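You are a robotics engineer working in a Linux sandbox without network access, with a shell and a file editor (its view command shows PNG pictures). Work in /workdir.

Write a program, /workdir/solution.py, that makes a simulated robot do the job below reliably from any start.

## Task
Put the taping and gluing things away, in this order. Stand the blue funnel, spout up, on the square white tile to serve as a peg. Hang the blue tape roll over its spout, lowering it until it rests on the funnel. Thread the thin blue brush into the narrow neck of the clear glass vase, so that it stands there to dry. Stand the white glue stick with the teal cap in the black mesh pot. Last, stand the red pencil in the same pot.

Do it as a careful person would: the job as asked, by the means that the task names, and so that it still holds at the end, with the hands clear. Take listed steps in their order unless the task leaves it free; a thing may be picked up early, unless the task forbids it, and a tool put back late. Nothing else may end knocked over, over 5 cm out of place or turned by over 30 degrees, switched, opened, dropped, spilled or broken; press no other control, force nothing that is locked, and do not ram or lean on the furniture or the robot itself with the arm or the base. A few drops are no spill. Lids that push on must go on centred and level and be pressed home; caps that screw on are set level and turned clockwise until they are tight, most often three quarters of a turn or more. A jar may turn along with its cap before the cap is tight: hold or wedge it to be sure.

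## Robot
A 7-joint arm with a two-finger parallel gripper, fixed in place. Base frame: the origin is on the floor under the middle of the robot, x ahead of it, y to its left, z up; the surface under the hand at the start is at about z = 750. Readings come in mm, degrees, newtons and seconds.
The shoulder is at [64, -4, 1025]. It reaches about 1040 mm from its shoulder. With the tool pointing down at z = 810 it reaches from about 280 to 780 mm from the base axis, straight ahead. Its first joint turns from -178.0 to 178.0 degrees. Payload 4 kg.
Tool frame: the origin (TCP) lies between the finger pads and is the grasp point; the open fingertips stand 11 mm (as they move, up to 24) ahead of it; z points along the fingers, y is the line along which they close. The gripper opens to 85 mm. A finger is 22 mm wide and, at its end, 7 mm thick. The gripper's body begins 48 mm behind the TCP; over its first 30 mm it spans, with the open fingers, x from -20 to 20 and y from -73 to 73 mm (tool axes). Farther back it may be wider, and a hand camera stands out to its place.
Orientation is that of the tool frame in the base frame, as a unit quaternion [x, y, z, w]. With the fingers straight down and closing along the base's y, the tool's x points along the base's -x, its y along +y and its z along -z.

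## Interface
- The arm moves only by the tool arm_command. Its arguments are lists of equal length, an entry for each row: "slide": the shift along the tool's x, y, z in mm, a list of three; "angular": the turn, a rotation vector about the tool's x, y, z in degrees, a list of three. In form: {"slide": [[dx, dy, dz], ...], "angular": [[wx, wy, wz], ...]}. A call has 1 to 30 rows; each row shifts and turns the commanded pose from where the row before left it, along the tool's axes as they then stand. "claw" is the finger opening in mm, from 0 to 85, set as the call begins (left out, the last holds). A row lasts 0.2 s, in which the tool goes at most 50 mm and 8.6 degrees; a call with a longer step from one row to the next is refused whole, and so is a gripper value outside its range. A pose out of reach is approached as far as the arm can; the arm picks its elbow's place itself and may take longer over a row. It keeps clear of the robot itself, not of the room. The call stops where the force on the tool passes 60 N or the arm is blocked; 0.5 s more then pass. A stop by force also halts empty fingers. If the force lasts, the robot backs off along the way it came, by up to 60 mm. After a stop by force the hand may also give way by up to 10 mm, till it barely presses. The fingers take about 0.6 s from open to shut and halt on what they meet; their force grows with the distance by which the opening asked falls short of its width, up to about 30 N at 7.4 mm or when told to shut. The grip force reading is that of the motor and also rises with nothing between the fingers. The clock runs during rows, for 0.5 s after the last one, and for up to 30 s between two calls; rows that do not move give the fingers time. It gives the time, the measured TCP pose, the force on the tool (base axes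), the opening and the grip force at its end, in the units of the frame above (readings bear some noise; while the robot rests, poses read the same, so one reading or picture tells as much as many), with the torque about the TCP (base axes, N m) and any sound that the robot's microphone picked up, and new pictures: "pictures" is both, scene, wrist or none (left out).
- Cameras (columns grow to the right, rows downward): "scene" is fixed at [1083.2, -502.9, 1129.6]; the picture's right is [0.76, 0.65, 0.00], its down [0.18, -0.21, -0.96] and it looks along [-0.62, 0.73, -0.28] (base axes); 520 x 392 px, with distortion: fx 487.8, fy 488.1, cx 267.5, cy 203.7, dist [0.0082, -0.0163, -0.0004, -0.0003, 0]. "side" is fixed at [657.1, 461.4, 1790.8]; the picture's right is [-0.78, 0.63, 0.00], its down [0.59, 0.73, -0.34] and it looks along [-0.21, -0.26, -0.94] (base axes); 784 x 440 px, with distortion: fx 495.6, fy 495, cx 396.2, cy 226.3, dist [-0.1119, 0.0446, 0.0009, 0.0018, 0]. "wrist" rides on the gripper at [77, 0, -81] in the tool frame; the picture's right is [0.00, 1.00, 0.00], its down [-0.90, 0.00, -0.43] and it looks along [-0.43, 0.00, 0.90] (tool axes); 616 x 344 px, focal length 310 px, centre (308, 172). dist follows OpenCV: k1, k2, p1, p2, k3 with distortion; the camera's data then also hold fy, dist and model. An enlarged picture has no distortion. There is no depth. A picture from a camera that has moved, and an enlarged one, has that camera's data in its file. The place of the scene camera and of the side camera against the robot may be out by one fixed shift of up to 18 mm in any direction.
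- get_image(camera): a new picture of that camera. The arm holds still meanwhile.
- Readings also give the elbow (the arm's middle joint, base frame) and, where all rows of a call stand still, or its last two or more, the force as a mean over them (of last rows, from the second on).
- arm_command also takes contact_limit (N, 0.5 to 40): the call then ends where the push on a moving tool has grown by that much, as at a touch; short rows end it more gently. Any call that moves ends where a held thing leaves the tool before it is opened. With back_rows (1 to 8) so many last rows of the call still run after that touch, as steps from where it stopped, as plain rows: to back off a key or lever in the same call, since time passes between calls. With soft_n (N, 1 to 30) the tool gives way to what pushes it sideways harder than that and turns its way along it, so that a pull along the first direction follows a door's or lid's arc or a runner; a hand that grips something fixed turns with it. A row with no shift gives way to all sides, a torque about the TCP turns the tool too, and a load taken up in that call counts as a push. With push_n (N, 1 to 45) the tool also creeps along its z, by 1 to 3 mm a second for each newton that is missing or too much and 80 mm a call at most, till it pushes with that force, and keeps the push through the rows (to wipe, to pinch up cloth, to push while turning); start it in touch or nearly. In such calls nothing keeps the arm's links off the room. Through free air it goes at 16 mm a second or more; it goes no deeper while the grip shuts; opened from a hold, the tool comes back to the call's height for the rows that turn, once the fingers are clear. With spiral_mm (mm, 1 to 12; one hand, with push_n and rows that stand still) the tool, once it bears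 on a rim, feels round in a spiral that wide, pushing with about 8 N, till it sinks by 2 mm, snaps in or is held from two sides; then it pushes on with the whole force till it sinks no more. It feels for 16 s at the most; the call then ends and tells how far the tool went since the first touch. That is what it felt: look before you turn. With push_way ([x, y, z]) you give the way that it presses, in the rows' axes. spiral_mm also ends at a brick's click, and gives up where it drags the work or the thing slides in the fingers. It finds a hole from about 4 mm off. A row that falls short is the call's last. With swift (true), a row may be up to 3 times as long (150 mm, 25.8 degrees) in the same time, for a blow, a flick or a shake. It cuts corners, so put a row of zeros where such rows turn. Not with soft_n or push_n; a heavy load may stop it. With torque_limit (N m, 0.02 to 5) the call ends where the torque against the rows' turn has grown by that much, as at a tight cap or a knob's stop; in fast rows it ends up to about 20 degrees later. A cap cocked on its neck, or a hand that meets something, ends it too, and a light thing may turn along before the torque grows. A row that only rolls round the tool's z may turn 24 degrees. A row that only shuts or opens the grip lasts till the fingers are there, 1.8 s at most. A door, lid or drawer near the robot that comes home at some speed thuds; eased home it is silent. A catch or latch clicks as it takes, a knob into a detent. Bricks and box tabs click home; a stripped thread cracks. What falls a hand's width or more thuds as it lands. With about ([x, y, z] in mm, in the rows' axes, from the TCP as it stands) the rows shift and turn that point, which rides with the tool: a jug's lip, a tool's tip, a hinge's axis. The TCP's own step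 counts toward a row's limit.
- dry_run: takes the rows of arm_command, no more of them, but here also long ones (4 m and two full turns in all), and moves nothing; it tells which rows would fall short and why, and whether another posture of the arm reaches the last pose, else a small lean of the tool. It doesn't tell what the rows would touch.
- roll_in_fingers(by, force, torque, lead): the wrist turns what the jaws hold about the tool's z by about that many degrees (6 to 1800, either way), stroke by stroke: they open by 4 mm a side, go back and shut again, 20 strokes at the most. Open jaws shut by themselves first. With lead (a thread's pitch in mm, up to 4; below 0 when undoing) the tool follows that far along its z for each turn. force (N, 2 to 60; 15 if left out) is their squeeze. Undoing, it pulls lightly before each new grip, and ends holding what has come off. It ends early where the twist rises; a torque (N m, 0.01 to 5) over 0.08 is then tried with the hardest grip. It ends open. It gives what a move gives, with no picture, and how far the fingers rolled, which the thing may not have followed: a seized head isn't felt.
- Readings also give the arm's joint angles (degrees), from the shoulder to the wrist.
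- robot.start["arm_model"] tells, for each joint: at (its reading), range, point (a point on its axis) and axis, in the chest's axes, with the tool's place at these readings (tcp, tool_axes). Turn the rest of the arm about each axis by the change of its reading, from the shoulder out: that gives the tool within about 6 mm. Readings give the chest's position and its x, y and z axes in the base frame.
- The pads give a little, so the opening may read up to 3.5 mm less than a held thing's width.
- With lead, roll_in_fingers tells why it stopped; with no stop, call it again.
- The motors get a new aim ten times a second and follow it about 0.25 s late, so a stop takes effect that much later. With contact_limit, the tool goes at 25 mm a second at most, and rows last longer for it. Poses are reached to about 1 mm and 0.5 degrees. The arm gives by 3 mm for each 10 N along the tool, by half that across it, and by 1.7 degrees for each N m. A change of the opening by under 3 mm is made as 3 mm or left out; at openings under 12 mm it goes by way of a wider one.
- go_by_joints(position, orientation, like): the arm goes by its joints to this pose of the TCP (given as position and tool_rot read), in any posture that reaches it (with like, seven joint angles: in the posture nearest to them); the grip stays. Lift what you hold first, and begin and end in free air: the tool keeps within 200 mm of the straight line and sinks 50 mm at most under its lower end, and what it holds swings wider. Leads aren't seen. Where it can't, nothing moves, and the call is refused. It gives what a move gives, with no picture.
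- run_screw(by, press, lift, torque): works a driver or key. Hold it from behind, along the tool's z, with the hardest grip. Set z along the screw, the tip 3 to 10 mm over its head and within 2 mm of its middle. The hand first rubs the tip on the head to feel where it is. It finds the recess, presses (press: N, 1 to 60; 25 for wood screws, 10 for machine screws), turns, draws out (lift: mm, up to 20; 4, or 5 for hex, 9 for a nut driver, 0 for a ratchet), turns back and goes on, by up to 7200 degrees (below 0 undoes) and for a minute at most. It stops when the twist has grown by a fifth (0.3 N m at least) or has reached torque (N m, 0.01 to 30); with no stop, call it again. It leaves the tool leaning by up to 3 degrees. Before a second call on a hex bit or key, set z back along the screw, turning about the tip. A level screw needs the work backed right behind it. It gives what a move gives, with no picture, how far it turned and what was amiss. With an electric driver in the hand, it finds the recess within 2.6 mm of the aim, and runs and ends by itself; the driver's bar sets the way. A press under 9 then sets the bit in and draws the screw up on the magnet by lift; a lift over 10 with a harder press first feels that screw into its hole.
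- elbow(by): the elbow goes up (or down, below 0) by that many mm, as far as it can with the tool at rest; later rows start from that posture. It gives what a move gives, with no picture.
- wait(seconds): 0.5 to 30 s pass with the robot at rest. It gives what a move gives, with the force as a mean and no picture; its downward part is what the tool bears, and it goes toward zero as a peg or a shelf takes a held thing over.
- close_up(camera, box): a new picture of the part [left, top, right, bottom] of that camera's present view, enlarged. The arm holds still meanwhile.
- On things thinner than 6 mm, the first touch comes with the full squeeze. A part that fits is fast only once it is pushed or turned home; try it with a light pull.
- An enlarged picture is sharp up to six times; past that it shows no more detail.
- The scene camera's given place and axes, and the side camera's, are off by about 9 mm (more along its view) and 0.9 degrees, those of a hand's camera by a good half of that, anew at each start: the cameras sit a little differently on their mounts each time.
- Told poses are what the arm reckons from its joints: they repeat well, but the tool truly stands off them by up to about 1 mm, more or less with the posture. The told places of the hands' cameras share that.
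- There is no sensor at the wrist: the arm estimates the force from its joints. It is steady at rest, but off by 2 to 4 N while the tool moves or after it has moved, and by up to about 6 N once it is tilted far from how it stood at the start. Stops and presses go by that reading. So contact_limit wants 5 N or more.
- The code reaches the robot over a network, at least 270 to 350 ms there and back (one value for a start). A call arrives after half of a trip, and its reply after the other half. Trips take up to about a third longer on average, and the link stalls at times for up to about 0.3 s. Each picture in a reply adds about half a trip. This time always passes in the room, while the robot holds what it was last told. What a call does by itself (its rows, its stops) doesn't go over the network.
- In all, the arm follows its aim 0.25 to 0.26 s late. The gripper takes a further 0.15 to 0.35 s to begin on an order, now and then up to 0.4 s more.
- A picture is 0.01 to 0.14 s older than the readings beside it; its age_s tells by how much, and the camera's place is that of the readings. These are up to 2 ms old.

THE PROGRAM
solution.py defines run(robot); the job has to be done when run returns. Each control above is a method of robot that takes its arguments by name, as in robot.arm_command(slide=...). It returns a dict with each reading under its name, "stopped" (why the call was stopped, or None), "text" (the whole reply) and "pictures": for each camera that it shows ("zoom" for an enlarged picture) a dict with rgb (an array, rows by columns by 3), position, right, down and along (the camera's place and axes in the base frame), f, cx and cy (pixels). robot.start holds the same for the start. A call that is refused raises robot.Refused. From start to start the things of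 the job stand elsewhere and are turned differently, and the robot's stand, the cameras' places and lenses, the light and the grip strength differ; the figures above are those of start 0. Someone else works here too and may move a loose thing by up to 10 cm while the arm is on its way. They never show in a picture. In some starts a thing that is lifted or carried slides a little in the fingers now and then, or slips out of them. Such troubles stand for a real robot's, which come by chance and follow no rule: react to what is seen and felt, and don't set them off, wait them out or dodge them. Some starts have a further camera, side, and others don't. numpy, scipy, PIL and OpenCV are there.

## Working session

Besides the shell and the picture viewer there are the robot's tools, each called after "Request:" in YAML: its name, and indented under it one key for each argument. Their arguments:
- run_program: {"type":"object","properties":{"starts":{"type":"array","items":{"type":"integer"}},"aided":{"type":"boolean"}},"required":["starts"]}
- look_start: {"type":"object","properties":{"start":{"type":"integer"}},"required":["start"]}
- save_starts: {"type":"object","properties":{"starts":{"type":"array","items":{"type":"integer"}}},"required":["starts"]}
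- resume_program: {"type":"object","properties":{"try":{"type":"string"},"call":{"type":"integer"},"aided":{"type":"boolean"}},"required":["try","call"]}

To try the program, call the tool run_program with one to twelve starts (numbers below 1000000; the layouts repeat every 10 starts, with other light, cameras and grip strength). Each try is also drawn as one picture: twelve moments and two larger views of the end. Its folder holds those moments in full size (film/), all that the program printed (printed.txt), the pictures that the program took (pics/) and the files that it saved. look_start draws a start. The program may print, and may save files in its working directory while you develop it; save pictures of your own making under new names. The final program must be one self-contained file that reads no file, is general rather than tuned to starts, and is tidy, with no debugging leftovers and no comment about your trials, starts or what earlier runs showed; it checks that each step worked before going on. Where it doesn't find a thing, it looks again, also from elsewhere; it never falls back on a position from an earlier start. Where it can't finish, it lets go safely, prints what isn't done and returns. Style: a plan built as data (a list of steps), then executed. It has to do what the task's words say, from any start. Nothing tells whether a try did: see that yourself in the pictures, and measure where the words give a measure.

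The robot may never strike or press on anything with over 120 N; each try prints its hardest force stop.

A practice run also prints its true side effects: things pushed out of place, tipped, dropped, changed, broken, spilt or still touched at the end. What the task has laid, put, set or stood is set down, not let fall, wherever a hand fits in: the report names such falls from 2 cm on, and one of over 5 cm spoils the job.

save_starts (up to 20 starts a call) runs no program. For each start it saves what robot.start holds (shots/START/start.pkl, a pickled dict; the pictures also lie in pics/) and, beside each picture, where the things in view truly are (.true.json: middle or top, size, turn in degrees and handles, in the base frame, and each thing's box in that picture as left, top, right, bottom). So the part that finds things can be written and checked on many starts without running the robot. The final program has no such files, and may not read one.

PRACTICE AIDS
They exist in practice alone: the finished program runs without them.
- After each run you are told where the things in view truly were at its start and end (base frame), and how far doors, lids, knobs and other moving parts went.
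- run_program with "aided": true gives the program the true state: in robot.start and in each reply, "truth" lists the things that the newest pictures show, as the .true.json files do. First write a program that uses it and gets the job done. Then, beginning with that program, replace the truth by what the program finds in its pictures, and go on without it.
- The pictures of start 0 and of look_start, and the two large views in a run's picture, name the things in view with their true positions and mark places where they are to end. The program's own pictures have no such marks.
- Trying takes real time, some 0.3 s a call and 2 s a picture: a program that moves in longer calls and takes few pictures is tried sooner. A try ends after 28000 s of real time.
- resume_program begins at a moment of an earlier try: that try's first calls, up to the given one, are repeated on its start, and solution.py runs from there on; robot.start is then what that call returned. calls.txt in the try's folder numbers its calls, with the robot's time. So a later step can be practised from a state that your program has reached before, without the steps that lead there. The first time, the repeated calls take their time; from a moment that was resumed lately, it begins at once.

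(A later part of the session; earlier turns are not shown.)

```bash
cd /workdir && cat parts/40_view.py parts/50_shapes.py
```

```text
# ---------------------------------------------------------------- pictures

def hand_boxes(opening):
    """Corners of boxes, in the tool frame, that cover the fingers and their links."""
    half, tip = opening / 2, finger_reach(opening)
    spans = [(13, half - 1, half + 15, tip - 40, tip + 2), (16, half - 1, half + 36, tip - 60, tip - 36),
             (22, 0, 76, -62, tip - 56)]
    return [np.array(list(product((-x, x), (side * y0, side * y1), (z0, z1))), float)
            for x, y0, y1, z0, z1 in spans for side in (-1, 1)]


def ramp(x, low, high):
    return np.clip((x - low) / (high - low), 0, 1)


def colour_map(rgb, name):
    """How well each pixel fits a colour, from 0 to 1."""
    r, g, b = np.moveaxis(np.log(rgb.astype(np.float32) + 8), -1, 0)
    grey = ramp(np.hypot(r - g, b - g), 0.3, 0.16)
    bright = rgb.max(-1).astype(np.float32)
    return {"blue": ramp(b - r, 0.18, 0.42) * ramp(b - g, 0.08, 0.22),
            "teal": ramp(g - r, 0.12, 0.32) * ramp(np.abs(b - g), 0.25, 0.12),
            "red": ramp(r - g, 0.45, 0.9),
            "tan": ramp(g - b, 0.15, 0.28) * ramp(r - g, 0.08, 0.16),
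            "pale": grey * ramp(bright, 90, 140),
            "white": grey * ramp(bright, 150, 190),
            "dark": grey * ramp(bright, 140, 100)}[name]


def edge_map(rgb):
    """Each pixel's edge direction as a double-angle vector: near 1 long on a clear edge, near 0 elsewhere."""
    smooth = cv2.GaussianBlur(np.sqrt(rgb.astype(np.float32)), (0, 0), 0.7)
    gx, gy = (cv2.Scharr(smooth, cv2.CV_32F, dx, 1 - dx) for dx in (1, 0))
    xx, yy, xy = (cv2.GaussianBlur(p.sum(-1), (0, 0), 0.7) for p in (gx * gx, gy * gy, gx * gy))
    energy = xx + yy
    strength = np.sqrt(energy * cv2.dilate(energy, np.ones((5, 5)))) + 2 * np.median(energy) + 1e-3
    return np.stack([xx - yy, 2 * xy], -1) / strength[..., None]


class View:
    """An undistorted picture with its camera."""

    def __init__(self, picture, tool=None, opening=None):
        self.rgb, self.f = picture["rgb"], picture["f"]
        self.centre = np.array([picture["cx"], picture["cy"]]) - 0.5
        self.told = pose(picture["position"], np.array([picture[k] for k in ("right", "down", "along")]).T)
        self.tool, self.opening, self.maps = tool, opening, {}
        self.correct(np.eye(4))

    def correct(self, error):
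        """Set the camera's pose to the told one, corrected by `error` (in the camera's axes)."""
        self.camera = self.told @ error
        self.position = self.camera[:3, 3]
        self.free = np.ones(self.rgb.shape[:2], np.uint8)
        if self.tool is not None:
            for box in hand_boxes(self.opening):
                corners = np.clip(self.project(apply(self.tool, box)), -9999, 9999)
                cv2.fillConvexPoly(self.free, cv2.convexHull(corners.astype(np.int32)), 0)
        self.free[:2] = self.free[-2:] = self.free[:, :2] = self.free[:, -2:] = 0

    def map(self, name, blur):
        """The edge map or a colour map, blurred by about so many pixels."""
        level = int(np.clip(np.round(2 * np.log2(max(blur, 0.5))), -2, 7))
        if name not in self.maps:
            self.maps[name] = edge_map(self.rgb) if name == "edge" else colour_map(self.rgb, name)
        if (name, level) not in self.maps:
            sigma = 2 ** (level / 2)
            gain = np.hypot(1, sigma / 1.5) if name == "edge" else 1
            self.maps[name, level] = np.float32(gain) * cv2.GaussianBlur(self.maps[name], (0, 0), sigma)
        return self.maps[name, level]

    def frames(self, points):
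        """Whether the points lie within the picture."""
        pixels = self.project(points)
        return ((pixels > 0) & (pixels < self.free.shape[::-1])).all(-1)

    def sees(self, points):
        """Whether the points lie within the picture and aren't behind the fingers."""
        u, v = np.moveaxis(np.round(self.project(points)).astype(int), -1, 0)
        rows, columns = self.free.shape
        return self.free[np.clip(v, 0, rows - 1), np.clip(u, 0, columns - 1)] > 0

    def project(self, points):
        local = (points - self.position) @ self.camera[:3, :3]
        return self.centre + self.f * local[..., :2] / np.maximum(local[..., 2:], 1.0)

    def rays(self, pixels):
        """Lines of sight in the camera's axes."""
        flat = (pixels - self.centre) / self.f
        return np.concatenate([flat, np.ones_like(flat[..., :1])], -1)


def on_plane(camera, rays, height):
    rays = rays @ camera[:3, :3].T
    return camera[:3, 3] + rays * ((height - camera[2, 3]) / rays[..., 2:])


def small_pose(x):
    return pose(x[:3], Rotation.from_rotvec(x[3:6], degrees=True).as_matrix())


def calibrate_hand_camera(views):
    """The hand camera's mounting error, from marks on the table top that show in several views."""
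    sift, marks = cv2.SIFT_create(2500, contrastThreshold=0.012, enable_precise_upscale=True), []
    for view in views:
        smooth = cv2.GaussianBlur(view.rgb, (0, 0), 3).astype(np.float32)
        wood = (smooth[..., 0] > 1.15 * smooth[..., 2]) & (view.free > 0)
        grey = cv2.createCLAHE(3.0, (8, 4)).apply(view.rgb[..., 0].copy())
        keys, looks = sift.detectAndCompute(grey, wood.astype(np.uint8))
        if len(keys) > 10:
            rays = view.rays(np.array([k.pt for k in keys]))
            marks.append((view, rays, looks, on_plane(view.told, rays, TABLE)))
    pairs = []
    for i, (view_a, rays_a, looks_a, at_a) in enumerate(marks):
        for view_b, rays_b, looks_b, at_b in marks[:i]:
            near = np.linalg.norm(at_a[:, None] - at_b, axis=-1) < 45
            found = cv2.BFMatcher().knnMatch(looks_a, looks_b, 2, near.astype(np.uint8))
            good = [m[0] for m in found if len(m) == 2 and m[0].distance < 0.65 * m[1].distance]
            if good:
                pairs.append((view_a.told, rays_a[[m.queryIdx for m in good]],
                              view_b.told, rays_b[[m.trainIdx for m in good]]))
    if not pairs:
        raise Trouble("the pictures have no marks in common")

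    def misses(x):
        error = small_pose(x)
        gaps = [(on_plane(a @ error, ra, TABLE) - on_plane(b @ error, rb, TABLE))[:, :2].ravel()
                for a, ra, b, rb in pairs]
        return np.concatenate([*gaps, x / [8, 8, 8, 1, 1, 1]])

    x = np.zeros(6)
    for scale in (6.0, 2.0, 0.8):
        x = least_squares(misses, x, loss="cauchy", f_scale=scale).x
    return small_pose(x)


# ---------------------------------------------------------------- shapes
# All loose things are round about an axis. A shape is a list of probes, each a
# place on it where a picture should show an edge or a colour (or, with a negative
# weight, should not): (what, weight, radius, height, angle, slope, outward).
# The angle counts from the side that faces the camera. A probe with a slope lies
# on the outline. With `outward` set it shows only where a wall of that slope does.

def ring(what, radius, height, weight=1.0, count=16, outward=np.nan):
    return [(what, weight, radius, height, a, np.nan, outward)
            for a in (np.arange(count) + 0.5) * 2 * np.pi / count]


def outline(what, profile, count, weight=1.0, beyond=0.0):
    radii, heights = np.array(profile, float).T
    at = heights[0] + (np.arange(count) + 0.5) / count * (heights[-1] - heights[0])
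    slopes = np.interp(at + 0.5, heights, radii) - np.interp(at - 0.5, heights, radii)
    return [(what, weight, np.interp(z, heights, radii) + beyond, z, side, slope, np.nan)
            for z, slope in zip(at, slopes) for side in (-1, 1)]


def spine(what, low, high, count, weight=1.0, radius=0.0):
    return [(what, weight, radius, z, 0, np.nan, 0 if radius else np.nan)
            for z in low + (np.arange(count) + 0.5) / count * (high - low)]


class Shape:
    def __init__(self, solid, probes, mark, enough):
        """`solid` lists cylinders (radius, from, to); `mark` is a colour and where on the axis it shows;
        `enough` is the least score of a true match."""
        self.solid, self.mark, self.enough = solid, mark, enough
        self.length, self.radius = solid[-1][2], max(s[0] for s in solid)
        self.groups = {what: np.array([p[1:] for p in probes if p[0] == what], np.float32).T
                       for what in dict.fromkeys(p[0] for p in probes)}
        self.weight = sum(max(p[1], 0) for p in probes)

    def evidence(self, view, origins, axes, blur):
        """Summed evidence, and summed weight of the probes in sight, for poses of the shape in one view."""
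        origin = ((origins - view.position) @ view.camera[:3, :3]).astype(np.float32)[:, None]
        axis = (axes @ view.camera[:3, :3]).astype(np.float32)[:, None]
        rise = -np.sum(origin * axis, -1)
        front = -origin - rise[..., None] * axis
        apart = np.maximum(np.linalg.norm(front, axis=-1), 1e-3)
        front = front / apart[..., None]
        flank = np.cross(axis, front)
        pixels = blur * view.f / np.median(np.linalg.norm(origin + axis * self.length / 2, axis=-1))
        total, seen = 0, 0
        for what, (weight, radius, height, angle, slope, outward) in self.groups.items():
            rim = np.isnan(slope)
            lean = np.nan_to_num(slope)
            cos = np.where(rim, np.cos(angle), (radius + lean * (rise - height)) / apart)
            sin = np.where(rim, np.sin(angle), angle * np.sqrt(np.maximum(1 - cos ** 2, 0)))
            turned_away = apart * cos - radius - outward * (rise - height) < 0
            hidden = (np.abs(cos) > 1) | (turned_away & ((rise > 0) | (height > 15)))
            spoke = cos[..., None] * front + sin[..., None] * flank
            point = origin + radius[:, None] * spoke + height[:, None] * axis
            flat = point[..., :2] / np.maximum(point[..., 2:], 1)
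            where = (view.centre + view.f * flat).astype(np.float32)
            shown = cv2.remap(view.free, where, None, cv2.INTER_NEAREST) * ~hidden
            value = cv2.remap(view.map(what, pixels), where, None, cv2.INTER_LINEAR)
            if what == "edge":
                along = np.where(rim[:, None], cos[..., None] * flank - sin[..., None] * front,
                                 lean[:, None] * spoke + axis)
                x, y = np.moveaxis(along[..., :2] - flat * along[..., 2:], -1, 0)
                value = -(value[..., 0] * (x * x - y * y) + value[..., 1] * 2 * x * y) / (x * x + y * y + 1e-6)
            total = total + (value * shown) @ weight
            seen = seen + shown @ np.maximum(weight, 0)
        return total, seen

    def score(self, views, origins, axes, blur):
        """How well each pose fits the views: about 0 by chance, 1 at the most."""
        axes = np.broadcast_to(axes, origins.shape)
        total, seen = np.zeros(len(origins)), np.full(len(origins), 0.25 * self.weight)
        for view in views:
            ends = origins[:, None] + axes[:, None] * (self.length * np.array([0.1, 0.5, 0.9]))[:, None]
            near = np.flatnonzero(view.frames(ends).any(1) | (len(origins) < 700))
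            for part in np.split(near, np.arange(4000, len(near), 4000)) if len(near) else ():
                more, weight = self.evidence(view, origins[part], axes[part], blur)
                total[part] += more
                seen[part] += weight
        return total / seen


CONE = [(55, 8), (9, 71)]
SPOUT = [(8.4, 73), (6, 124)]
HANDLE = [(1.3, 0), (2.4, 30), (3.2, 60), (4, 100), (4.7, 135), (4.4, 150), (3.7, 165)]
FLASK = [(34.5, 5), (34.5, 20), (33.5, 37), (31, 47), (21, 66), (10.5, 80)]
NECK = [(8.8, 86), (8.5, 132), (11, 146)]
BORE = [(6.3, 86), (6, 132), (8.5, 146)]

SHAPES = {
    "funnel": Shape(
        [(78, 0, 6), (52, 6, 22), (42, 22, 40), (28, 40, 58), (15, 58, 72), (9, 72, 125)],
        ring("edge", 57.5, 5, 1, 24, -0.73) + outline("edge", CONE, 5) + outline("edge", SPOUT, 5)
        + ring("edge", 3.8, 125, 1, 12) + ring("blue", 50, 15, 0.7, 12, -0.73) + ring("blue", 25, 49, 0.7, 8, -0.73)
        + spine("blue", 80, 120, 4, 1, 7) + ring("blue", 66, 0, -0.5, 12, -0.73), ("blue", 50), 0.45),
    "tape": Shape(
        [(56, 0, 25)],
        ring("edge", 56, 25, 0.7, 20) + ring("edge", 41, 25, 1, 20) + ring("edge", 38, 25, 0.7, 20)
        + ring("edge", 56, 0, 0.7, 20, 0) + ring("blue", 48.5, 25, 1.5, 16) + ring("blue", 36, 25, -0.5), None, 0.42),
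    "vase": Shape(
        [(35, 0, 55), (26, 55, 80), (13, 80, 150)],
        ring("edge", 12.2, 149.5, 0.75, 20) + ring("dark", 11, 149, 1.5, 12) + ring("dark", 17, 149, -1, 12)
        + ring("edge", 32.3, 41, 0.7, 20) + ring("edge", 32.5, 10.5, 0.25, 16) + ring("edge", 34.3, 2, 0.7, 20, 0)
        + outline("edge", FLASK, 7, 0.8) + outline("edge", NECK, 6, 0.4) + outline("edge", BORE, 6, 1.6)
        + outline("edge", [(14, 86), (14, 132)], 6, -0.9), None, 0.25),
    "pot": Shape(
        [(40, 0, 98)],
        ring("edge", 40, 96, 1, 24) + ring("edge", 37.5, 98, 0.7, 24) + ring("edge", 40, 7, 0.8, 20)
        + outline("edge", [(39, 10), (39, 88)], 5, 0.7) + ring("dark", 38.7, 96, 0.7) + ring("dark", 24, 3, 0.7, 10)
        + ring("dark", 50, 0, -0.7, 12, 0), None, 0.38),
    "glue": Shape(
        [(12.5, 0, 97)],
        outline("edge", [(12.3, 2), (12.3, 92)], 7) + ring("edge", 12.4, 94, 1, 12) + ring("edge", 12.5, 59, 1, 8, 0)
        + ring("edge", 12.3, 0, 0.7, 8, 0) + ring("teal", 7, 90, 0.6, 6) + spine("teal", 63, 90, 4, 1.5, 12)
        + spine("pale", 24, 56, 4, 1.2, 12) + spine("pale", 2, 12, 2, 1, 12) + ring("teal", 19, 96, -0.4, 8, 0.3),
        ("teal", 80), 0.36),
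    "brush": Shape(
        [(5, 0, 225)],
        outline("edge", HANDLE, 14, 0.6) + outline("edge", [(3, 167), (2.6, 196), (3.5, 205), (1, 225)], 5, 0.5)
        + spine("blue", 1, 165, 24) + outline("blue", HANDLE, 8, -0.6, 5) + spine("blue", -8, -1, 3, -1)
        + spine("blue", 166.5, 174, 3, -1) + spine("blue", 158, 165, 3) + spine("pale", 168, 195, 4, 0.5)
        + spine("tan", 198, 220, 5), ("blue", 120), 0.48),
    "pencil": Shape(
        [(4, 0, 176)],
        outline("edge", [(3.8, 1), (3.8, 160)], 14, 0.6) + outline("edge", [(3.7, 161), (1.3, 174)], 2, 0.6)
        + spine("red", 25, 160, 20, 1.5) + outline("red", [(3.8, 25), (3.8, 160)], 10, -0.75, 4)
        + spine("pale", 11, 23, 4) + spine("red", 11, 23, 4, -1) + spine("tan", 162, 172, 4)
        + spine("red", 162, 172, 4, -1), ("red", 90), 0.48),
}

FUNNEL_ON_ITS_SIDE = Shape(
    SHAPES["funnel"].solid,
    ring("edge", 57.5, 1, 0.6, 24, -0.73) + outline("edge", CONE, 6) + outline("edge", SPOUT, 6, 1.3)
    + spine("blue", 15, 70, 5) + spine("blue", 72, 123, 8, 1.5) + outline("blue", CONE, 4, 0.7, -7)
    + outline("blue", CONE, 4, -1, 9) + outline("blue", [(8, 90), (6, 124)], 4, -1.5, 6)
    + spine("blue", 135, 145, 2, -1.5), ("blue", 50), 0.56)

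def propped(shape, rim, tilts):
    """Ways to stand with one side of the rim on something."""
    return [(shape, 90 - tilt, rim * np.sin(np.radians(tilt))) for tilt in tilts]


# The ways to rest other than upright: the shape, the slope of its axis and the height of its foot over the ground.
RESTS = {"funnel": [(FUNNEL_ON_ITS_SIDE, -22.5, 53), *propped(SHAPES["funnel"], 57, (4, 8, 13))],
         "tape": propped(SHAPES["tape"], 56, (7, 15, 26, 38)),
         **{name: [(SHAPES[name], 0, SHAPES[name].radius)] for name in ("glue", "brush", "pencil")}}


@dataclass
class Thing:
    """A shape at a pose: the middle of its foot (or lower end), and its axis."""
    shape: Shape
    origin: np.ndarray
    axis: np.ndarray = field(default_factory=UP.copy)
    score: float = 0.0

    def at(self, height):
        return self.origin + height * self.axis

    @property
    def middle(self):
        return self.at(self.shape.length / 2)

    @property
    def ends(self):
        return np.array([self.origin, self.at(self.shape.length)])

    @property
    def upright(self):
        return self.axis[2] > 0.7

    def moved(self, frame):
        return Thing(self.shape, apply(frame, self.origin), frame[:3, :3] @ self.axis, self.score)

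    def shift_from(self, other):
        return max(map(level_distance, self.ends, other.ends))

    def distance(self, points):
        along = (points - self.origin) @ self.axis
        across = np.linalg.norm(points - self.origin - along[..., None] * self.axis, axis=-1)
        return np.min([np.hypot(np.maximum(across - radius, 0), along - np.clip(along, low, high))
                       for radius, low, high in self.shape.solid], 0)


class Things(dict):
    """The things whose places are known, by name."""

    def __missing__(self, name):
        raise Trouble(f"the {name} hasn't been found")


def refine(thing, views, shifts, spins=(), coarse=3.0, fine=0.2, pivot=None):
    """Best fit near a pose; it may shift along `shifts` and turn about `spins` through a point of its axis."""
    shape, shifts = thing.shape, np.reshape(shifts, (-1, 3))
    pivot = shape.length / 2 if pivot is None else pivot
    lever = max(pivot, shape.length - pivot, shape.radius)
    reach = 2 if len(shifts) + len(spins) < 4 else 1
    grid = np.array(list(product(range(-reach, reach + 1), repeat=len(shifts) + len(spins))), float)
    step, walks = coarse, 0
    while step >= fine:
        spin = step / lever * grid[:, len(shifts):] @ np.reshape(spins, (-1, 3))
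        axes = unit(thing.axis + np.cross(spin, thing.axis))
        origins = thing.at(pivot) + step * grid[:, :len(shifts)] @ shifts - pivot * axes
        scores = shape.score(views, origins, axes, max(0.6 * step, 0.45))
        best = int(np.argmax(scores - 1e-6 * np.abs(grid).sum(1)))
        thing = Thing(shape, origins[best], axes[best], scores[best])
        walks += 1
        if np.abs(grid[best]).max() < reach or walks > 4:
            step, walks = step / 2, 0
    return thing


LEVEL = np.eye(3)[:2]


def patch(centre, radius, step):
    """Level grid of points in a disc."""
    ticks = np.arange(-radius // step, radius // step + 1) * step
    grid = np.stack(np.meshgrid(ticks, ticks, [0.0]), -1).reshape(-1, 3)
    return centre + grid[np.linalg.norm(grid, axis=1) <= radius]


def colour_at(views, points, name, blur):
    """Mean fit to a colour at points in space, over the views that see them."""
    total, count = np.zeros(len(points)), np.full(len(points), 0.3)
    for view in views:
        seen = view.sees(points)
        u, v = np.round(view.project(points[seen])).astype(int).T
        total[seen] += view.map(name, blur * view.f / (view.position[2] - TABLE))[v, u]
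        count += seen
    return total / count


def peaks(origins, scores, count, apart=15.0):
    """Indices of the best-scoring places that lie well apart."""
    scores, found = scores.copy(), []
    for _ in range(min(count, len(scores))):
        found.append(int(np.argmax(scores)))
        scores[np.linalg.norm(origins - origins[found[-1]], axis=1) < apart] = -np.inf
    return found


def find_standing(shape, views, places):
    """The best fit of the shape standing on one of the places."""
    if shape.mark:
        colour = colour_at(views, places + shape.mark[1] * UP, shape.mark[0], 2)
        places = places[np.argsort(-colour)[:6000]]
    scores = shape.score(views, places, UP, 2.0)
    fits = [refine(Thing(shape, places[i]), views, LEVEL, coarse=1.6) for i in peaks(places, scores, 4)]
    return max(fits, key=lambda t: t.score)


def find_lying(views, places, shape, slope, rise):
    """The best fit of the shape lying over one of the places, in one of its ways to rest."""
    colour, height = shape.mark or ("blue", shape.length)
    fat = shape.radius > 20
    places = places[::5 if fat else 1] + (rise + height * np.sin(np.radians(slope))) * UP
    fit = colour_at(views, places, colour, 2 if fat else 1) if shape.mark else colour_at(views, places, colour, 30)
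    if not fat:
        fit = fit - 0.8 * colour_at(views, places, colour, 2.5 * shape.radius)
    places = places[np.argsort(-fit)[:1200 if fat else 700]]
    yaws = np.arange(0, 360, 8.0 if fat else 3.0)
    axes = np.tile(np.cos(np.radians(slope)) * heading(yaws) + np.sin(np.radians(slope)) * UP, (len(places), 1))
    origins = np.repeat(places, len(yaws), 0) - height * axes
    scores = shape.score(views, origins, axes, 3.0 if fat else 2.0)
    fits = [refine(Thing(shape, origins[i], axes[i]), views, LEVEL, [UP]) for i in peaks(origins, scores, 4)]
    return max(fits, key=lambda t: t.score)


def find_inside(shape, views, holder, floor, foot_radius, mouth_radius):
    """The best fit of a long shape standing on the floor of a holder; in doubt, the most upright one."""
    feet = patch(holder.at(floor), foot_radius, 3.0)
    mouths = patch(holder.at(holder.shape.length), mouth_radius, 2.5)
    origins = np.repeat(feet, len(mouths), 0)
    axes = unit(np.tile(mouths, (len(feet), 1)) - origins)
    best = int(np.argmax(shape.score(views, origins, axes, 2.0) - angle_between(axes, UP) / 200))
    return refine(Thing(shape, origins[best], axes[best]), views, LEVEL, LEVEL, 1.0, 0.5)


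@dataclass
class Tile:
    centre: np.ndarray
    yaw: float
    score: float
    HALF, THICKNESS, ENOUGH = 100.0, 8.0, 0.55

    def margin(self, points):
        """How far inside the tile's rim the points lie."""
        local = (points - self.centre) @ turn(UP, self.yaw)
        return self.HALF - np.abs(local[..., :2]).max(-1)


def find_tile(views, centre, radius):
    """The best fit of a white square: white just inside its rim, not white just outside."""
    ticks = np.arange(-radius - 160, radius + 160, 3.0)
    grid = np.stack(np.meshgrid(ticks, ticks, [0.0]), -1)[:, :, 0] + [*centre[:2], TABLE + Tile.THICKNESS]
    white = colour_at(views, grid.reshape(-1, 3), "white", 1).reshape(grid.shape[:2]).astype(np.float32)
    around = np.stack(np.meshgrid(*[np.arange(-53, 54) * 3.0] * 2, [0.0]), -1)[:, :, 0]
    tiles = []
    for yaw in range(0, 90, 3):
        margin = Tile(np.zeros(3), yaw, 0).margin(around)
        inner, outer = (margin > 0) & (margin < 20), (margin < 0) & (margin > -12)
        fit = cv2.filter2D(white, -1, (inner / inner.sum() - outer / outer.sum()).astype(np.float32),
                           borderType=cv2.BORDER_CONSTANT)
        tiles.append(Tile(grid[np.unravel_index(np.argmax(fit), fit.shape)], yaw, float(fit.max())))
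    return max(tiles, key=lambda t: t.score)
```

```bash
cd /workdir && cat parts/60_eyes.py parts/65_grasps.py dev/wrap.py dev/ev.sh dev/common.py dev/ed.py
```

```text
# ---------------------------------------------------------------- looking

RODS, HOLDERS = ("brush", "pencil"), ("funnel", "vase", "pot")
# Survey views: bearing from the shoulder, distance, the camera's side against that bearing, pitch.
SURVEY = [(60, 620, -115, 10), (65, 560, 0, 25), (25, 560, 0, 25), (-15, 560, 0, 25),
          (-10, 620, 115, 10), (25, 620, 115, 10)]
WIDER_SURVEY = [(45, 760, 0, 38), (5, 760, 0, 38), (-45, 600, 0, 25), (0, 420, 0, 15), (50, 420, 0, 15),
                (95, 600, 0, 25)]


class Eyes:
    """Finds the things with the hand camera and keeps their places up to date."""

    def __init__(self, robot, arm, things):
        self.robot, self.arm, self.things = robot, arm, things
        self.hand_error, self.scene_error, self.tile, self.homes = np.eye(4), np.eye(4), None, {}
        self.scene = View(robot.start["pictures"]["scene"])
        self.lens = np.linalg.inv(arm.frame) @ View(robot.start["pictures"]["wrist"]).told
        self.base = np.array([*arm.model.shoulder[:2], TABLE])

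    def snap(self):
        view = View(self.robot.get_image(camera="wrist")["pictures"]["wrist"], self.arm.frame, self.arm.opening)
        view.correct(self.hand_error)
        return view

    def scene_snap(self, points, border):
        """An enlarged picture from the scene camera that holds the points, with a border in mm."""
        pixels = self.scene.project(points)
        pad = border * self.scene.f / np.linalg.norm(points[0] - self.scene.position)
        size = np.array(self.scene.free.shape[::-1])
        low = np.clip(pixels.min(0) - pad, 0, size - 40)
        high = np.clip(pixels.max(0) + pad, low + 40, size)
        reply = self.robot.close_up(camera="scene", box=[int(x) for x in (*low, *high)])
        view = View(reply["pictures"]["zoom"])
        view.correct(self.scene_error)
        return view

    def aim(self, point, distance, rotation, toward=(0, 0)):
        """Tool pose that has the point at that distance from the camera, in the picture's direction `toward`."""
        return pose(point - rotation @ apply(self.lens, distance * unit([*toward, 1])), rotation)

    def sweep(self, stations):
        views = []
        for bearing, distance, side, pitch in stations:
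            frame = self.aim(self.base + distance * heading(bearing), 430, pointing(bearing + side, pitch))
            try:
                self.arm.travel(self.arm.choose([[frame]], self.arm.opening))
            except Trouble:
                continue
            views.append(self.snap())
        return views

    def look_at(self, point, distance=260.0, slant=15.0, unlike=None):
        """A view of a point from about `slant` degrees off the vertical, and from another side than a given view."""
        beside_load = -0.45 if len(self.arm.load) and self.arm.load[:, 1].mean() > 0 else 0.45
        toward = (0, -0.1) if self.arm.opening > 60 else (beside_load, -0.2)
        frames = np.array([self.aim(point, distance, pointing(*angles), toward) for angles in
                           product(range(0, 360, 20), (-10, 5, 20, 35, 50, 65), (-20, 0, 20))])
        sights = apply(frames, self.lens[:3, 3]) - point
        extra = 0.04 * (angle_between(sights, UP) - slant) ** 2
        if unlike:
            extra += 0.3 * np.maximum(35 - angle_between(sights, unlike.position - point), 0) ** 2
        self.arm.travel(self.arm.choose(frames[:, None], self.arm.opening, extra=extra))
        return self.snap()

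    def ground(self, places):
        """The places, set on the table or on the tile."""
        places = np.array(places, float)
        places[..., 2] = TABLE + (Tile.THICKNESS * (self.tile.margin(places) > -5) if self.tile else 0)
        return places

    def search(self, name, views, places):
        """The best fit of a thing on the places, or None if it isn't a good one."""
        shape, places = SHAPES[name], self.ground(places)
        fits = [find_standing(shape, views, places)] if name not in RODS else []
        if not fits or fits[0].score < shape.enough + 0.12:
            fits += [find_lying(views, places, *rest) for rest in RESTS.get(name, ())]
        best = max(fits, key=lambda t: t.score - t.shape.enough + 0.03 * (t.axis[2] == 1))
        return best if best.score > best.shape.enough else None

    def work_area(self):
        places = patch(self.base, 920, 3.0)
        bearing = azimuth(places - self.base)
        return places[(np.linalg.norm(places - self.base, axis=1) > 200) & (bearing > -70) & (bearing < 120)]

    def survey(self):
        """Calibrate both cameras and note where everything is."""
        views = self.sweep(SURVEY)
        self.hand_error = calibrate_hand_camera(views)
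        for view in views:
            view.correct(self.hand_error)
        for stations in ([], WIDER_SURVEY):
            views += self.sweep(stations)
            tile = find_tile(views, self.base + [350, 200, 0], 650)
            self.tile = tile if tile.score > Tile.ENOUGH else None
            for name in SHAPES.keys() - self.things.keys():
                thing = self.search(name, views, self.work_area())
                if thing:
                    self.things[name] = thing
            if self.tile and len(self.things) == len(SHAPES):
                break
        for name, thing in list(self.things.items()):
            if thing.score < thing.shape.enough + 0.1:
                with suppress(Trouble):
                    self.locate(name)
        self.homes = {name: self.ground(thing.middle) for name, thing in self.things.items()}
        self.calibrate_scene()

    def seen_shift(self, thing, view, reach):
        """The thing as a view shows it, if it may be shifted across the line of sight."""
        sight = unit(thing.middle - view.position)
        across = np.array([unit(np.cross(sight, UP)), np.cross(sight, unit(np.cross(sight, UP)))])
        origins = thing.origin + patch(np.zeros(3), reach, 1.5)[:, :2] @ across
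        best = origins[np.argmax(thing.shape.score([view], origins, thing.axis, 1.0))]
        return refine(Thing(thing.shape, best, thing.axis), [view], across, coarse=0.8)

    def calibrate_scene(self):
        """Correct the scene camera's pose by the things that the hand camera has located."""
        points, rays = [], []
        for thing in self.things.values():
            if self.scene.sees(thing.middle):
                view = self.scene_snap(thing.ends, thing.shape.radius + 50)
                seen = self.seen_shift(thing, view, 55)
                if seen.score > 0.8 * thing.shape.enough:
                    points.append(thing.middle)
                    rays.append(unit(view.rays(view.project(seen.middle))))

        def misses(x):
            local = apply(np.linalg.inv(self.scene.told @ small_pose(x)), np.reshape(points, (-1, 3)))
            return np.append(np.cross(local, np.reshape(rays, (-1, 3))), x / [20, 20, 20, 1, 1, 1])

        x = np.zeros(6)
        for scale in (20.0, 5.0, 1.5):
            x = least_squares(misses, x, loss="cauchy", f_scale=scale).x
        self.scene_error = small_pose(x)
        self.scene.correct(self.scene_error)

    def spot(self, name, view, radius=150):
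        """Update a thing's place from a view of where it last was; None if it isn't thereabouts.

        In doubt it has stayed there. A holder counts as seen even if what it holds hides part of it.
        """
        known = self.things[name]
        thing = self.search(name, [view], patch(known.middle, radius, 3.0))
        stayed = refine(known, [view], LEVEL, [] if known.upright else [UP], coarse=1.6)
        if thing and stayed.score > thing.score - 0.06 and stayed.shift_from(thing) > 12:
            thing = stayed
        elif not thing and name in HOLDERS and stayed.score > 0.7 * known.shape.enough:
            thing = stayed
        if thing:
            self.things[name] = thing
        return thing

    def locate(self, name):
        """Look closely at a thing, and search for it if it isn't where it last was."""
        for stations in ([], SURVEY, WIDER_SURVEY):
            thing = self.search(name, self.sweep(stations), self.work_area()) if stations else self.things.get(name)
            if not thing:
                continue
            self.things[name] = thing
            for distance, slant in ((270, 15), (430, 20), (280, 25)):
                last = self.things[name].middle
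                thing = self.spot(name, self.look_at(last, distance, slant), 150 if distance < 300 else 330)
                if thing and distance < 300 and np.linalg.norm(thing.middle - last) < 40:
                    return thing
        raise Lost(f"the {name} can't be found")

    def locate_tile(self):
        """Look at the tile, and search for it if it isn't where it last was."""
        if self.tile:
            tile = find_tile([self.look_at(self.tile.centre, 400, 5)], self.tile.centre, 130)
        if not self.tile or tile.score < Tile.ENOUGH:
            tile = find_tile(self.sweep(SURVEY + WIDER_SURVEY), self.base + [350, 200, 0], 650)
        if tile.score < Tile.ENOUGH:
            raise Lost("the tile can't be found")
        self.tile = tile
        return tile

    def still_there(self, name):
        """Whether the scene camera shows a standing thing at its known place, rather than anywhere near it."""
        thing = self.things[name]
        if not self.scene.sees(thing.middle):
            return False
        view = self.scene_snap(thing.ends, thing.shape.radius + 60)
        seen = self.seen_shift(thing, view, 60)
        return seen.score > 0.6 * thing.shape.enough and np.linalg.norm(seen.origin - thing.origin) < 5


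# ---------------------------------------------------------------- grasps
# Each function lists ways to take a thing as (kind, tool pose, cost). Grasps of one
# kind hold the thing alike, so they leave the same choices for setting it down.
# Those of kind None only serve to move a thing out of a tight place.

def top_grasps(thing, height):
    """From above, with the TCP on an upright thing's axis."""
    return [(pitch, pose(thing.at(height), pointing(yaw, pitch)), 0.25 * abs(pitch))
            for pitch in (-15, 0, 12, 24, 34) for yaw in range(0, 360, 15)]


def wall_grasps(thing):
    """By the top of a ring's wall, the hand leaning along the wall so that a peg can pass beside it."""
    grasps, tilt = [], Rotation.align_vectors(thing.axis, UP)[0].as_matrix()
    for side, yaw in product((-90, 90), range(0, 360, 12)):
        rotation, spoke = tilt @ pointing(yaw, 40), tilt @ heading(yaw + side)
        corner = thing.at(thing.shape.length - 9.5) + 46.5 * spoke
        grasps.append((side, pose(corner - rotation @ [-11, 0, finger_reach(18)], rotation), -40 * spoke[2]))
    return grasps


def lying_grasps(thing, bare, radius):
    """Across a lying thing, fingertips on the ground, leaving its first `bare` mm free."""
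    grasps, level = [], heading(azimuth(thing.axis))
    across, start, ground = np.cross(UP, level), thing.at(bare), thing.at(thing.shape.length)[2] - radius
    tips = np.array(list(product((-11, 11), (-radius - 7, radius + 7), [finger_reach(2 * radius)])))
    for side, lean, roll in product((0, 180), (-12, -6, 0, 8, 18, 30, 42), (0, -5, 5, -9, 9, -13, 13)):
        rotation = pointing(azimuth(level) + side, lean if side else -lean, roll)
        corners = tips @ rotation.T
        height = ground - corners[:, 2].min()
        position = start - level * (corners @ level).min()
        position = position + across * (height - ground - radius) * (rotation[:, 2] @ across) / rotation[2, 2]
        cost = 0.3 * abs(lean) + 0.18 * roll ** 2 + 8 * bool(side)
        grasps.append(((side, lean), pose([*position[:2], height], rotation), cost))
    return grasps


@dataclass
class Handling:
    """How a thing is taken and let go."""
    standing: object    # gives its grasps when it stands
    bare: tuple         # when it lies: how much of it the fingers leave free, then other choices for that
    radius: float       # where they hold it then
    opening: float      # of the fingers on the way to it
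    width: tuple        # what the opening reads when it is held
    gap: float          # by how much the fingers open to let it go
    retreat: tuple      # then the hand's moves, each as (up, back along the tool)

    def grasps(self, thing):
        if thing.upright and self.standing:
            return self.standing(thing)
        best, *others = (lying_grasps(thing, bare, self.radius) for bare in self.bare)
        return best + [(None, frame, cost) for grasps in others for _, frame, cost in grasps]


HANDLING = {
    "funnel": Handling(lambda t: top_grasps(t, 104), (88,), 5.5, 48, (8, 22), 30, ((60, 0),)),
    "tape": Handling(wall_grasps, (), 0, 42, (11, 25), 7, ((25, 0), (0, 70))),
    "brush": Handling(None, (146, 172, 115, 85, 55), 5, 26, (2, 12), 18, ((0, 60),)),
    "glue": Handling(lambda t: top_grasps(t, 101), (66, 80, 38, 15, -5), 12.5, 52, (19, 29), 8, ((45, 0),)),
    "pencil": Handling(None, (128, 145, 95, 60, 25, 2), 4, 26, (2, 11), 34, ((0, 60), (60, 0))),
}


def load_balls(held):
    """Balls that cover a held thing, in the form of hand_balls."""
    balls = []
    across = unit(np.cross(held.axis, [0, 1, 0]))
    for radius, low, high in held.shape.solid:
        for height in np.linspace(low, high, int((high - low) / 15) + 2):
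            if radius < 20:
                balls.append((*held.at(height), radius, radius))
            else:
                balls += [(*(held.at(height) + (radius - 8) * turn(held.axis, a) @ across), 10, 10)
                          for a in range(0, 360, 30)]
    return np.array(balls)


def posed(held, foot, axis, rotation):
    """The tool pose nearest to `rotation` that has the held thing along an axis with its foot at a point."""
    righting = Rotation.align_vectors(axis, rotation @ held.axis)[0].as_matrix()
    return pose(foot - righting @ rotation @ held.origin, righting @ rotation)


def turned_ways(rotation, anchor, points):
    """For each turn of the hand about the vertical, the poses that take a point of the tool through the points."""
    return np.array([[pose(point - r @ anchor, r) for point in points]
                     for r in turn(UP, np.arange(0, 360, 10)) @ rotation])


def upright_ways(held, feet):
    return turned_ways(posed(held, feet[0], UP, np.eye(3))[:3, :3], held.origin, feet)




# ---- development wrapper
import pickle as _pk, os as _os, traceback as _tb, time as _time
np.set_printoptions(precision=1,suppress=True,linewidth=200)
_LOG=[]; _TXT=open('dbg.txt','w'); _S={'t':0,'n':0,'truth':{}, 'tag':''}
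_NAMES={'funnel':'funnel','masking tape':'tape','bud vase':'vase','glue stick':'glue','pencil':'pencil','glue brush':'brush','pen pot':'pot'}
def dbg(*a): print('[%d %.0fs]'%(_S['n'],_S['t']),*a,file=_TXT,flush=True)
def _fmt(t):
    if isinstance(t,Thing): return 'o%s ax(%.0f,tilt %.1f) s%.2f'%(t.origin,azimuth(t.axis),angle_between(t.axis,UP),t.score)
    if isinstance(t,np.ndarray) and t.shape==(4,4): return 'F%s z%s'%(t[:3,3],np.round(t[:3,2]*100))
    if isinstance(t,Way): return 'Way#%d %s q%s c%.0f'%(t.index,_fmt(t.frames[0]),np.round(t.joints),t.cost)
    if isinstance(t,(str,float,int,bool,np.bool_,Tile,type(None))) or (isinstance(t,np.ndarray) and t.size<4): return '%.1f'%t if isinstance(t,float) else str(t)
    return '.'
class _Robot:
    def __init__(s,r):
        s.r=r; s.start=dict(r.start); s.Refused=r.Refused
        if 'scene' not in (s.start.get('pictures') or {}):
            f=pose(s.start['position'],Rotation.from_quat(s.start['tool_rot']).as_matrix())
            s.start.update(r.arm_command(slide=[(f[:3,:3].T@UP*20).tolist()]*5,angular=[[0,0,0]]*5,claw=85,pictures='both'))
            s.start.setdefault('arm_model',{'at': [0.28, 13.06, 32.8, 80.28, -7.02, 88.7, -147.98], 'range': [[-175.0, 175.0], [-126.0, 126.0], [-175.0, 175.0], [2.0, 145.0], [-175.0, 175.0], [-117.0, 117.0], [-175.0, 175.0]], 'point': [[60.0, 0.0, -128.4], [60.0, -5.4, 0.0], [107.6, -11.5, 204.9], [158.4, -5.9, 409.1], [338.5, -111.0, 403.6], [428.4, -167.0, 401.2], [428.5, -166.8, 233.8]], 'axis': [[0.0, 0.0, 1.0], [-0.0048, 1.0, 0.0], [-0.2259, -0.0011, -0.9742], [0.5236, 0.8431, -0.1224], [-0.8478, 0.5298, 0.0226], [0.53, 0.848, -0.0002], [0.0001, 0.0002, 1.0]], 'slides': [False, False, False, False, False, False, False], 'tcp': [428.4, -166.9, 91.7], 'tool_axes': [[-1.0, -0.0003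, 0.0001], [-0.0003, 1.0, -0.0002], [-0.0001, -0.0002, -1.0]]}); s.start.setdefault('chest position',[-0.1, 0.2, 1025.0])
        s.note(s.start,'start')
    def note(s,rep,k):
        _S['t']=rep.get('t',_S['t'])
        for t in rep.get('truth') or []:
            n=_NAMES.get(t['name'])
            if n and 'centre' in t:
                old=_S['truth'].get(n); _S['truth'][n]=t; j=_S.get('job'); c=np.array(t['centre'],float)
                if j and j.name==n and 'position' in rep:
                    R=Rotation.from_quat(rep['tool_rot']).as_matrix(); loc=R.T@(c-rep['position'])
                    if _S.get('loc') is not None and np.linalg.norm(loc-_S['loc'])>2.5: dbg('   SLID',n,_S['loc'],'->',loc,k,'w',rep['width'])
                    _S['loc']=loc
                elif old and np.linalg.norm(c-old['centre'])>3: dbg('   MOVED',n,old['centre'],'->',t['centre'],'tilt',t['tilt'],k,'tcp',rep.get('position'))
        if _S.get('job') and not _S['job'].name: _S['loc']=None
        if rep.get('stopped'): dbg('   STOP',k,rep['stopped'][:170],rep.get('position'),rep.get('contact_force'),rep.get('width'))
        for l in rep.get('text','').split('\n'):
            if k!='start' and (l.startswith('out of reach') or 'sound' in l or 'heard' in l): dbg('   NOTE',l[:200])
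        for c,p in (rep.get('pictures') or {}).items():
            a=_S.get('arm')
            _LOG.append(dict(tag='%d %s'%(_S['n'],_S['tag']),cam=c,pic=p,frame=a.frame if a else None,w=a.opening if a else 85,truth=rep.get('truth')))
    def __getattr__(s,k):
        def call(**kw):
            _S['n']+=1
            try: rep=getattr(s.r,k)(**kw)
            except s.r.Refused as e: dbg('   REFUSED',k,str(e)[:200]); raise
            s.note(rep,k); return rep
        return call
def _trace(cls,name,after=None,top=False):
    f=getattr(cls,name)
    def g(self,*a,**k):
        if top: _S['tag']=a[0].name; dbg('==',a[0].name)
        try: r=f(self,*a,**k)
        except Trouble as e: dbg(name,'TROUBLE',e); raise
        dbg(name,' '.join(_fmt(x) for x in a if _fmt(x)!='.'),'->',_fmt(r),after(self,a,r) if after else ''); return r
    setattr(cls,name,g)
def _true(n):
    t=_S['truth'].get(n); return 'TRUE %s yaw %s tilt %s'%(t['centre'],t['yaw'],t['tilt']) if t else ''
def _held(j,a,r):
    if not j.held: return ''
    w=j.held.moved(j.arm.frame); return 'held o%s ax%s s%.2f mid%s tilt %.1f w%.1f %s pic%d'%(j.held.origin,j.held.axis*100,j.held.score,w.middle,angle_between(w.axis,UP),j.arm.opening,_true(j.name),len(_LOG)-1)
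_trace(Eyes,'search',lambda s,a,r:'%s %s pic%d'%(r.middle if r else '',_true(a[0]),len(_LOG)-1))
_trace(Eyes,'seen_shift',lambda s,a,r:'shift %s pic%d'%(r.origin-a[0].origin,len(_LOG)-1))
_trace(Eyes,'locate_tile'); _trace(Job,'plan_grasp',lambda s,a,r:'%s %s'%(_fmt(r[0]),r[1])); _trace(Job,'pick',_held); _trace(Job,'measure_hold',_held)
_trace(Job,'carry',lambda s,a,r:'%s q%s'%(_fmt(s.arm.frame),np.round(s.arm.joints)))
_trace(Eyes,'still_there'); _trace(Job,'recover'); _trace(Job,'set_aside'); _trace(Job,'has_moved'); _trace(Job,'put',top=True); _trace(Job,'is_done',lambda s,a,r:'%s %s pic%d'%(a[0].name,_true(a[0].name),len(_LOG)-1))
_trace(Arm,'lower',lambda s,a,r:'force %s'%s.reply['contact_force']); _trace(Arm,'grip',lambda s,a,r:'z %.1f f %s'%(s.frame[2,3],s.reply['contact_force']))
_trace(Eyes,'calibrate_scene',lambda s,a,r:'%s hand %s'%(s.scene_error[:3,3],s.hand_error[:3,3]))
for _n in _EXTRA if '_EXTRA' in globals() else (): _trace(Job,_n)
_fi=find_inside
def find_inside(*a,**k):
    r=_fi(*a,**k); dbg('find_inside',_fmt(r),r.middle); return r
_ji=Job.__init__
def _jinit(s,*a): _ji(s,*a); _S['job']=s
Job.__init__=_jinit
_ai=Arm.__init__
def _init(s,*a): _ai(s,*a); _S['arm']=s
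Arm.__init__=_init
_ei=Eyes.__init__
def _einit(s,*a): _ei(s,*a); _S['eyes']=s
Eyes.__init__=_einit
_DROP=__DROP__
_TIP=[n[:-1] for n in _DROP if n.endswith('!')]
_rng=np.random.default_rng(sum(map(ord,_os.getcwd()))*7+len(_os.getcwd())); _dropped={}
_pg=Job.plan_grasp
def _plan(j,name,*a):
    if name+'?' in _DROP:
        _DROP.remove(name+'?'); t=j.things[name]; h=HANDLING[name]
        for b in [h.bare[0],*_rng.permutation(h.bare[1:])[:len(h.bare)-2]]: j.bad_grasps+=[t.at(b+d) for d in (0,11,22)]
    return _pg(j,name,*a)
Job.plan_grasp=_plan
if _TIP:
    _ca=Job.carry
    def _carry(j,feet,holder):
        if j.name in _TIP and j.name not in _dropped:
            _dropped[j.name]=1; a=j.arm; load=a.load
            if j.name in RODS or _rng.random()<0.5: _ca(j,feet,holder)
            f=a.frame
            for _ in range(80):
                ax=heading(_rng.uniform(0,360)); g=pose(f[:3,3]+[*_rng.uniform(-30,30,2),25],turn(ax,_rng.uniform(75,90) if j.name!='tape' else _rng.uniform(15,35))@f[:3,:3])
                q=a.posture_along(straight(f,g,15,4),a.joints,a.model.inverse(g,a.joints[2],np.sign(a.joints[5])))
                if q is not None and a.clearance(q[3:],np.vstack([hand_balls(40),load])).min()>5: a.line(g); break
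            a.load=NO_LOAD; dbg('   INJECT tip',j.name,a.frame[:3,3]); a.grip(a.opening+25); j.eyes.robot.wait(seconds=1); a.load=load; a.grip(0); a.check_load()
        return _ca(j,feet,holder)
    Job.carry=_carry
if _DROP:
    _fo=Arm.follow; _pi=Job.pick; _go={}
    def _pick(j,name,*a):
        _go['left']=_rng.uniform(40,600) if _dropped.get(name,0)<_DROP.count(name) else 1e9; _go['at']=None
        return _pi(j,name,*a)
    Job.pick=_pick
    def _follow(s,frames,**k):
        j=_S['job']
        if len(s.load) and j.name in _DROP:
            at=s.frame[:3,3] if _go['at'] is None else _go['at']
            for n,f in enumerate(frames):
                _go['left']-=np.linalg.norm(f[:3,3]-at); at=f[:3,3]
                if _go['left']<0:
                    _dropped[j.name]=_dropped.get(j.name,0)+1; _go['left']=1e9; n=max(n-2,0)
                    if n: _fo(s,frames[:n],**k)
                    load=s.load; s.load=NO_LOAD
                    dbg('   INJECT drop',j.name,s.frame[:3,3]); _fo(s,frames[n:n+4],claw=s.opening+10); s.load=load; s.grip(0); s.check_load()
                    return None
            _go['at']=at
        return _fo(s,frames,**k)
    Arm.follow=_follow
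_run=run
def run(robot):
    t=_time.time()
    try: _run(_Robot(robot))
    except BaseException: dbg('CRASH',_tb.format_exc()); raise
    finally:
        e=_S.get('eyes')
        _LOG[0]['errors']=(e.hand_error,e.scene_error) if e else None
        _pk.dump(_LOG,open('log.pkl','wb')); dbg('real %.0f s cpu %.0f'%(_time.time()-t,_time.process_time()))
#!/bin/bash
# ev.sh NNN: events of a run
for d in /workdir/runs/$1_*; do echo "--- $d"; grep -E "INJECT|TROUBLE|CRASH|is_done .*False|set_aside|real |MOVED|has_moved .*True" $d/dbg.txt | grep -v "carry TROUBLE\|pick TROUBLE\|lower TROUBLE" | sed -E 's/ (arm_command|go_by_joints|get_image).*//' | cut -c1-150 | head -${2:-30}; done
import pickle,glob,time,sys,os
sys.path.insert(0,'/workdir/dev')
exec(''.join(open(f).read() for f in sorted(glob.glob('/workdir/parts/*.py'))))
from show import mont,lab
np.set_printoptions(precision=2,suppress=True,linewidth=170)
LOGS=sorted(glob.glob('/workdir/runs/00[45]_*/log.pkl'),key=lambda s:int(s.split('start')[1].split('/')[0]))
NAMES={'funnel':'funnel','masking tape':'tape','bud vase':'vase','glue stick':'glue','pencil':'pencil','glue brush':'brush','pen pot':'pot','ceramic tile':'tile'}
def load(f):
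    L=pickle.load(open(f,'rb'))
    T={}
    for t in L[0]['truth']:
        if t['name'] in NAMES and ('centre' in t or 'top' in t): T.setdefault(NAMES[t['name']],t)
    for e in L:
        if e['tag']!='start': e['view']=View(e['pic'],e['frame'],e['w'])
    return L,T
def foot(n,t):
    c=np.array(t.get('centre',t.get('top')),float)
    if n=='funnel': c=c-heading(t['yaw'])*10
    if n in('brush','pencil'): return c
    c[2]=750; return c
def loadc(f):
    L,T=load(f); E=pickle.load(open('/workdir/v/'+f.split('/')[-2]+'_E.pkl','rb'))
    for e in L:
        if 'view' in e: e['view'].correct(E)
    return L,T
def logview(run,i,_c={}):
    if run not in _c: _c[run]=pickle.load(open(f'/workdir/runs/{run}/log.pkl','rb'))
    L=_c[run]; e=L[i]; he,se=L[0]['errors']
    if e['cam']=='wrist': v=View(e['pic'],e['frame'],e['w']); v.correct(he)
    else: v=View(e['pic']); v.correct(se)
    v.truth={NAMES[t['name']]:t for t in e['truth'] or [] if t['name'] in NAMES and 'centre' in t}
    return v
def overlay(v,t,size=70,z=3):
    im=cv2.resize(np.ascontiguousarray(v.rgb[:,:,::-1]),None,fx=z,fy=z,interpolation=cv2.INTER_CUBIC)
    front=v.position-t.origin; rise=front@t.axis; front=front-rise*t.axis; apart=np.linalg.norm(front); front/=apart; flank=np.cross(t.axis,front)
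    for what,(w,r,h,a,sl,out) in t.shape.groups.items():
        rim=np.isnan(sl); lean=np.nan_to_num(sl); c=np.where(rim,np.cos(a),(r+lean*(rise-h))/apart); s=np.where(rim,np.sin(a),a*np.sqrt(np.maximum(1-c**2,0)))
        hid=(np.abs(c)>1)|((apart*c-r-out*(rise-h)<0)&((rise>0)|(h>15)))
        P=t.origin+r[:,None]*(c[:,None]*front+s[:,None]*flank)+h[:,None]*t.axis
        for p,ww,hh in zip(v.project(P),w,hid):
            if not hh: cv2.circle(im,tuple(((p+.5)*z).astype(int).tolist()),2,(0,255,255) if what=='edge' else (0,255,0) if ww>0 else (0,0,255),-1)
    c=((v.project(t.middle)+.5)*z).astype(int); n=size*z
    im=np.pad(im,((n,n),(n,n),(0,0))); c=np.clip(c,0,np.array(im.shape[1::-1])-2*n)
    return np.ascontiguousarray(im[c[1]:c[1]+2*n,c[0]:c[0]+2*n])
def edit(p,*pairs):
    p='/workdir/'+p; s=open(p).read()
    for a,b in pairs:
        assert s.count(a)==1,(p,a,s.count(a))
        s=s.replace(a,b)
    open(p,'w').write(s)
def between(p,a,b,new):
    p='/workdir/'+p; s=open(p).read(); i=s.index(a); j=s.index(b,i) if b else len(s); open(p,'w').write(s[:i]+new+s[j:])
```

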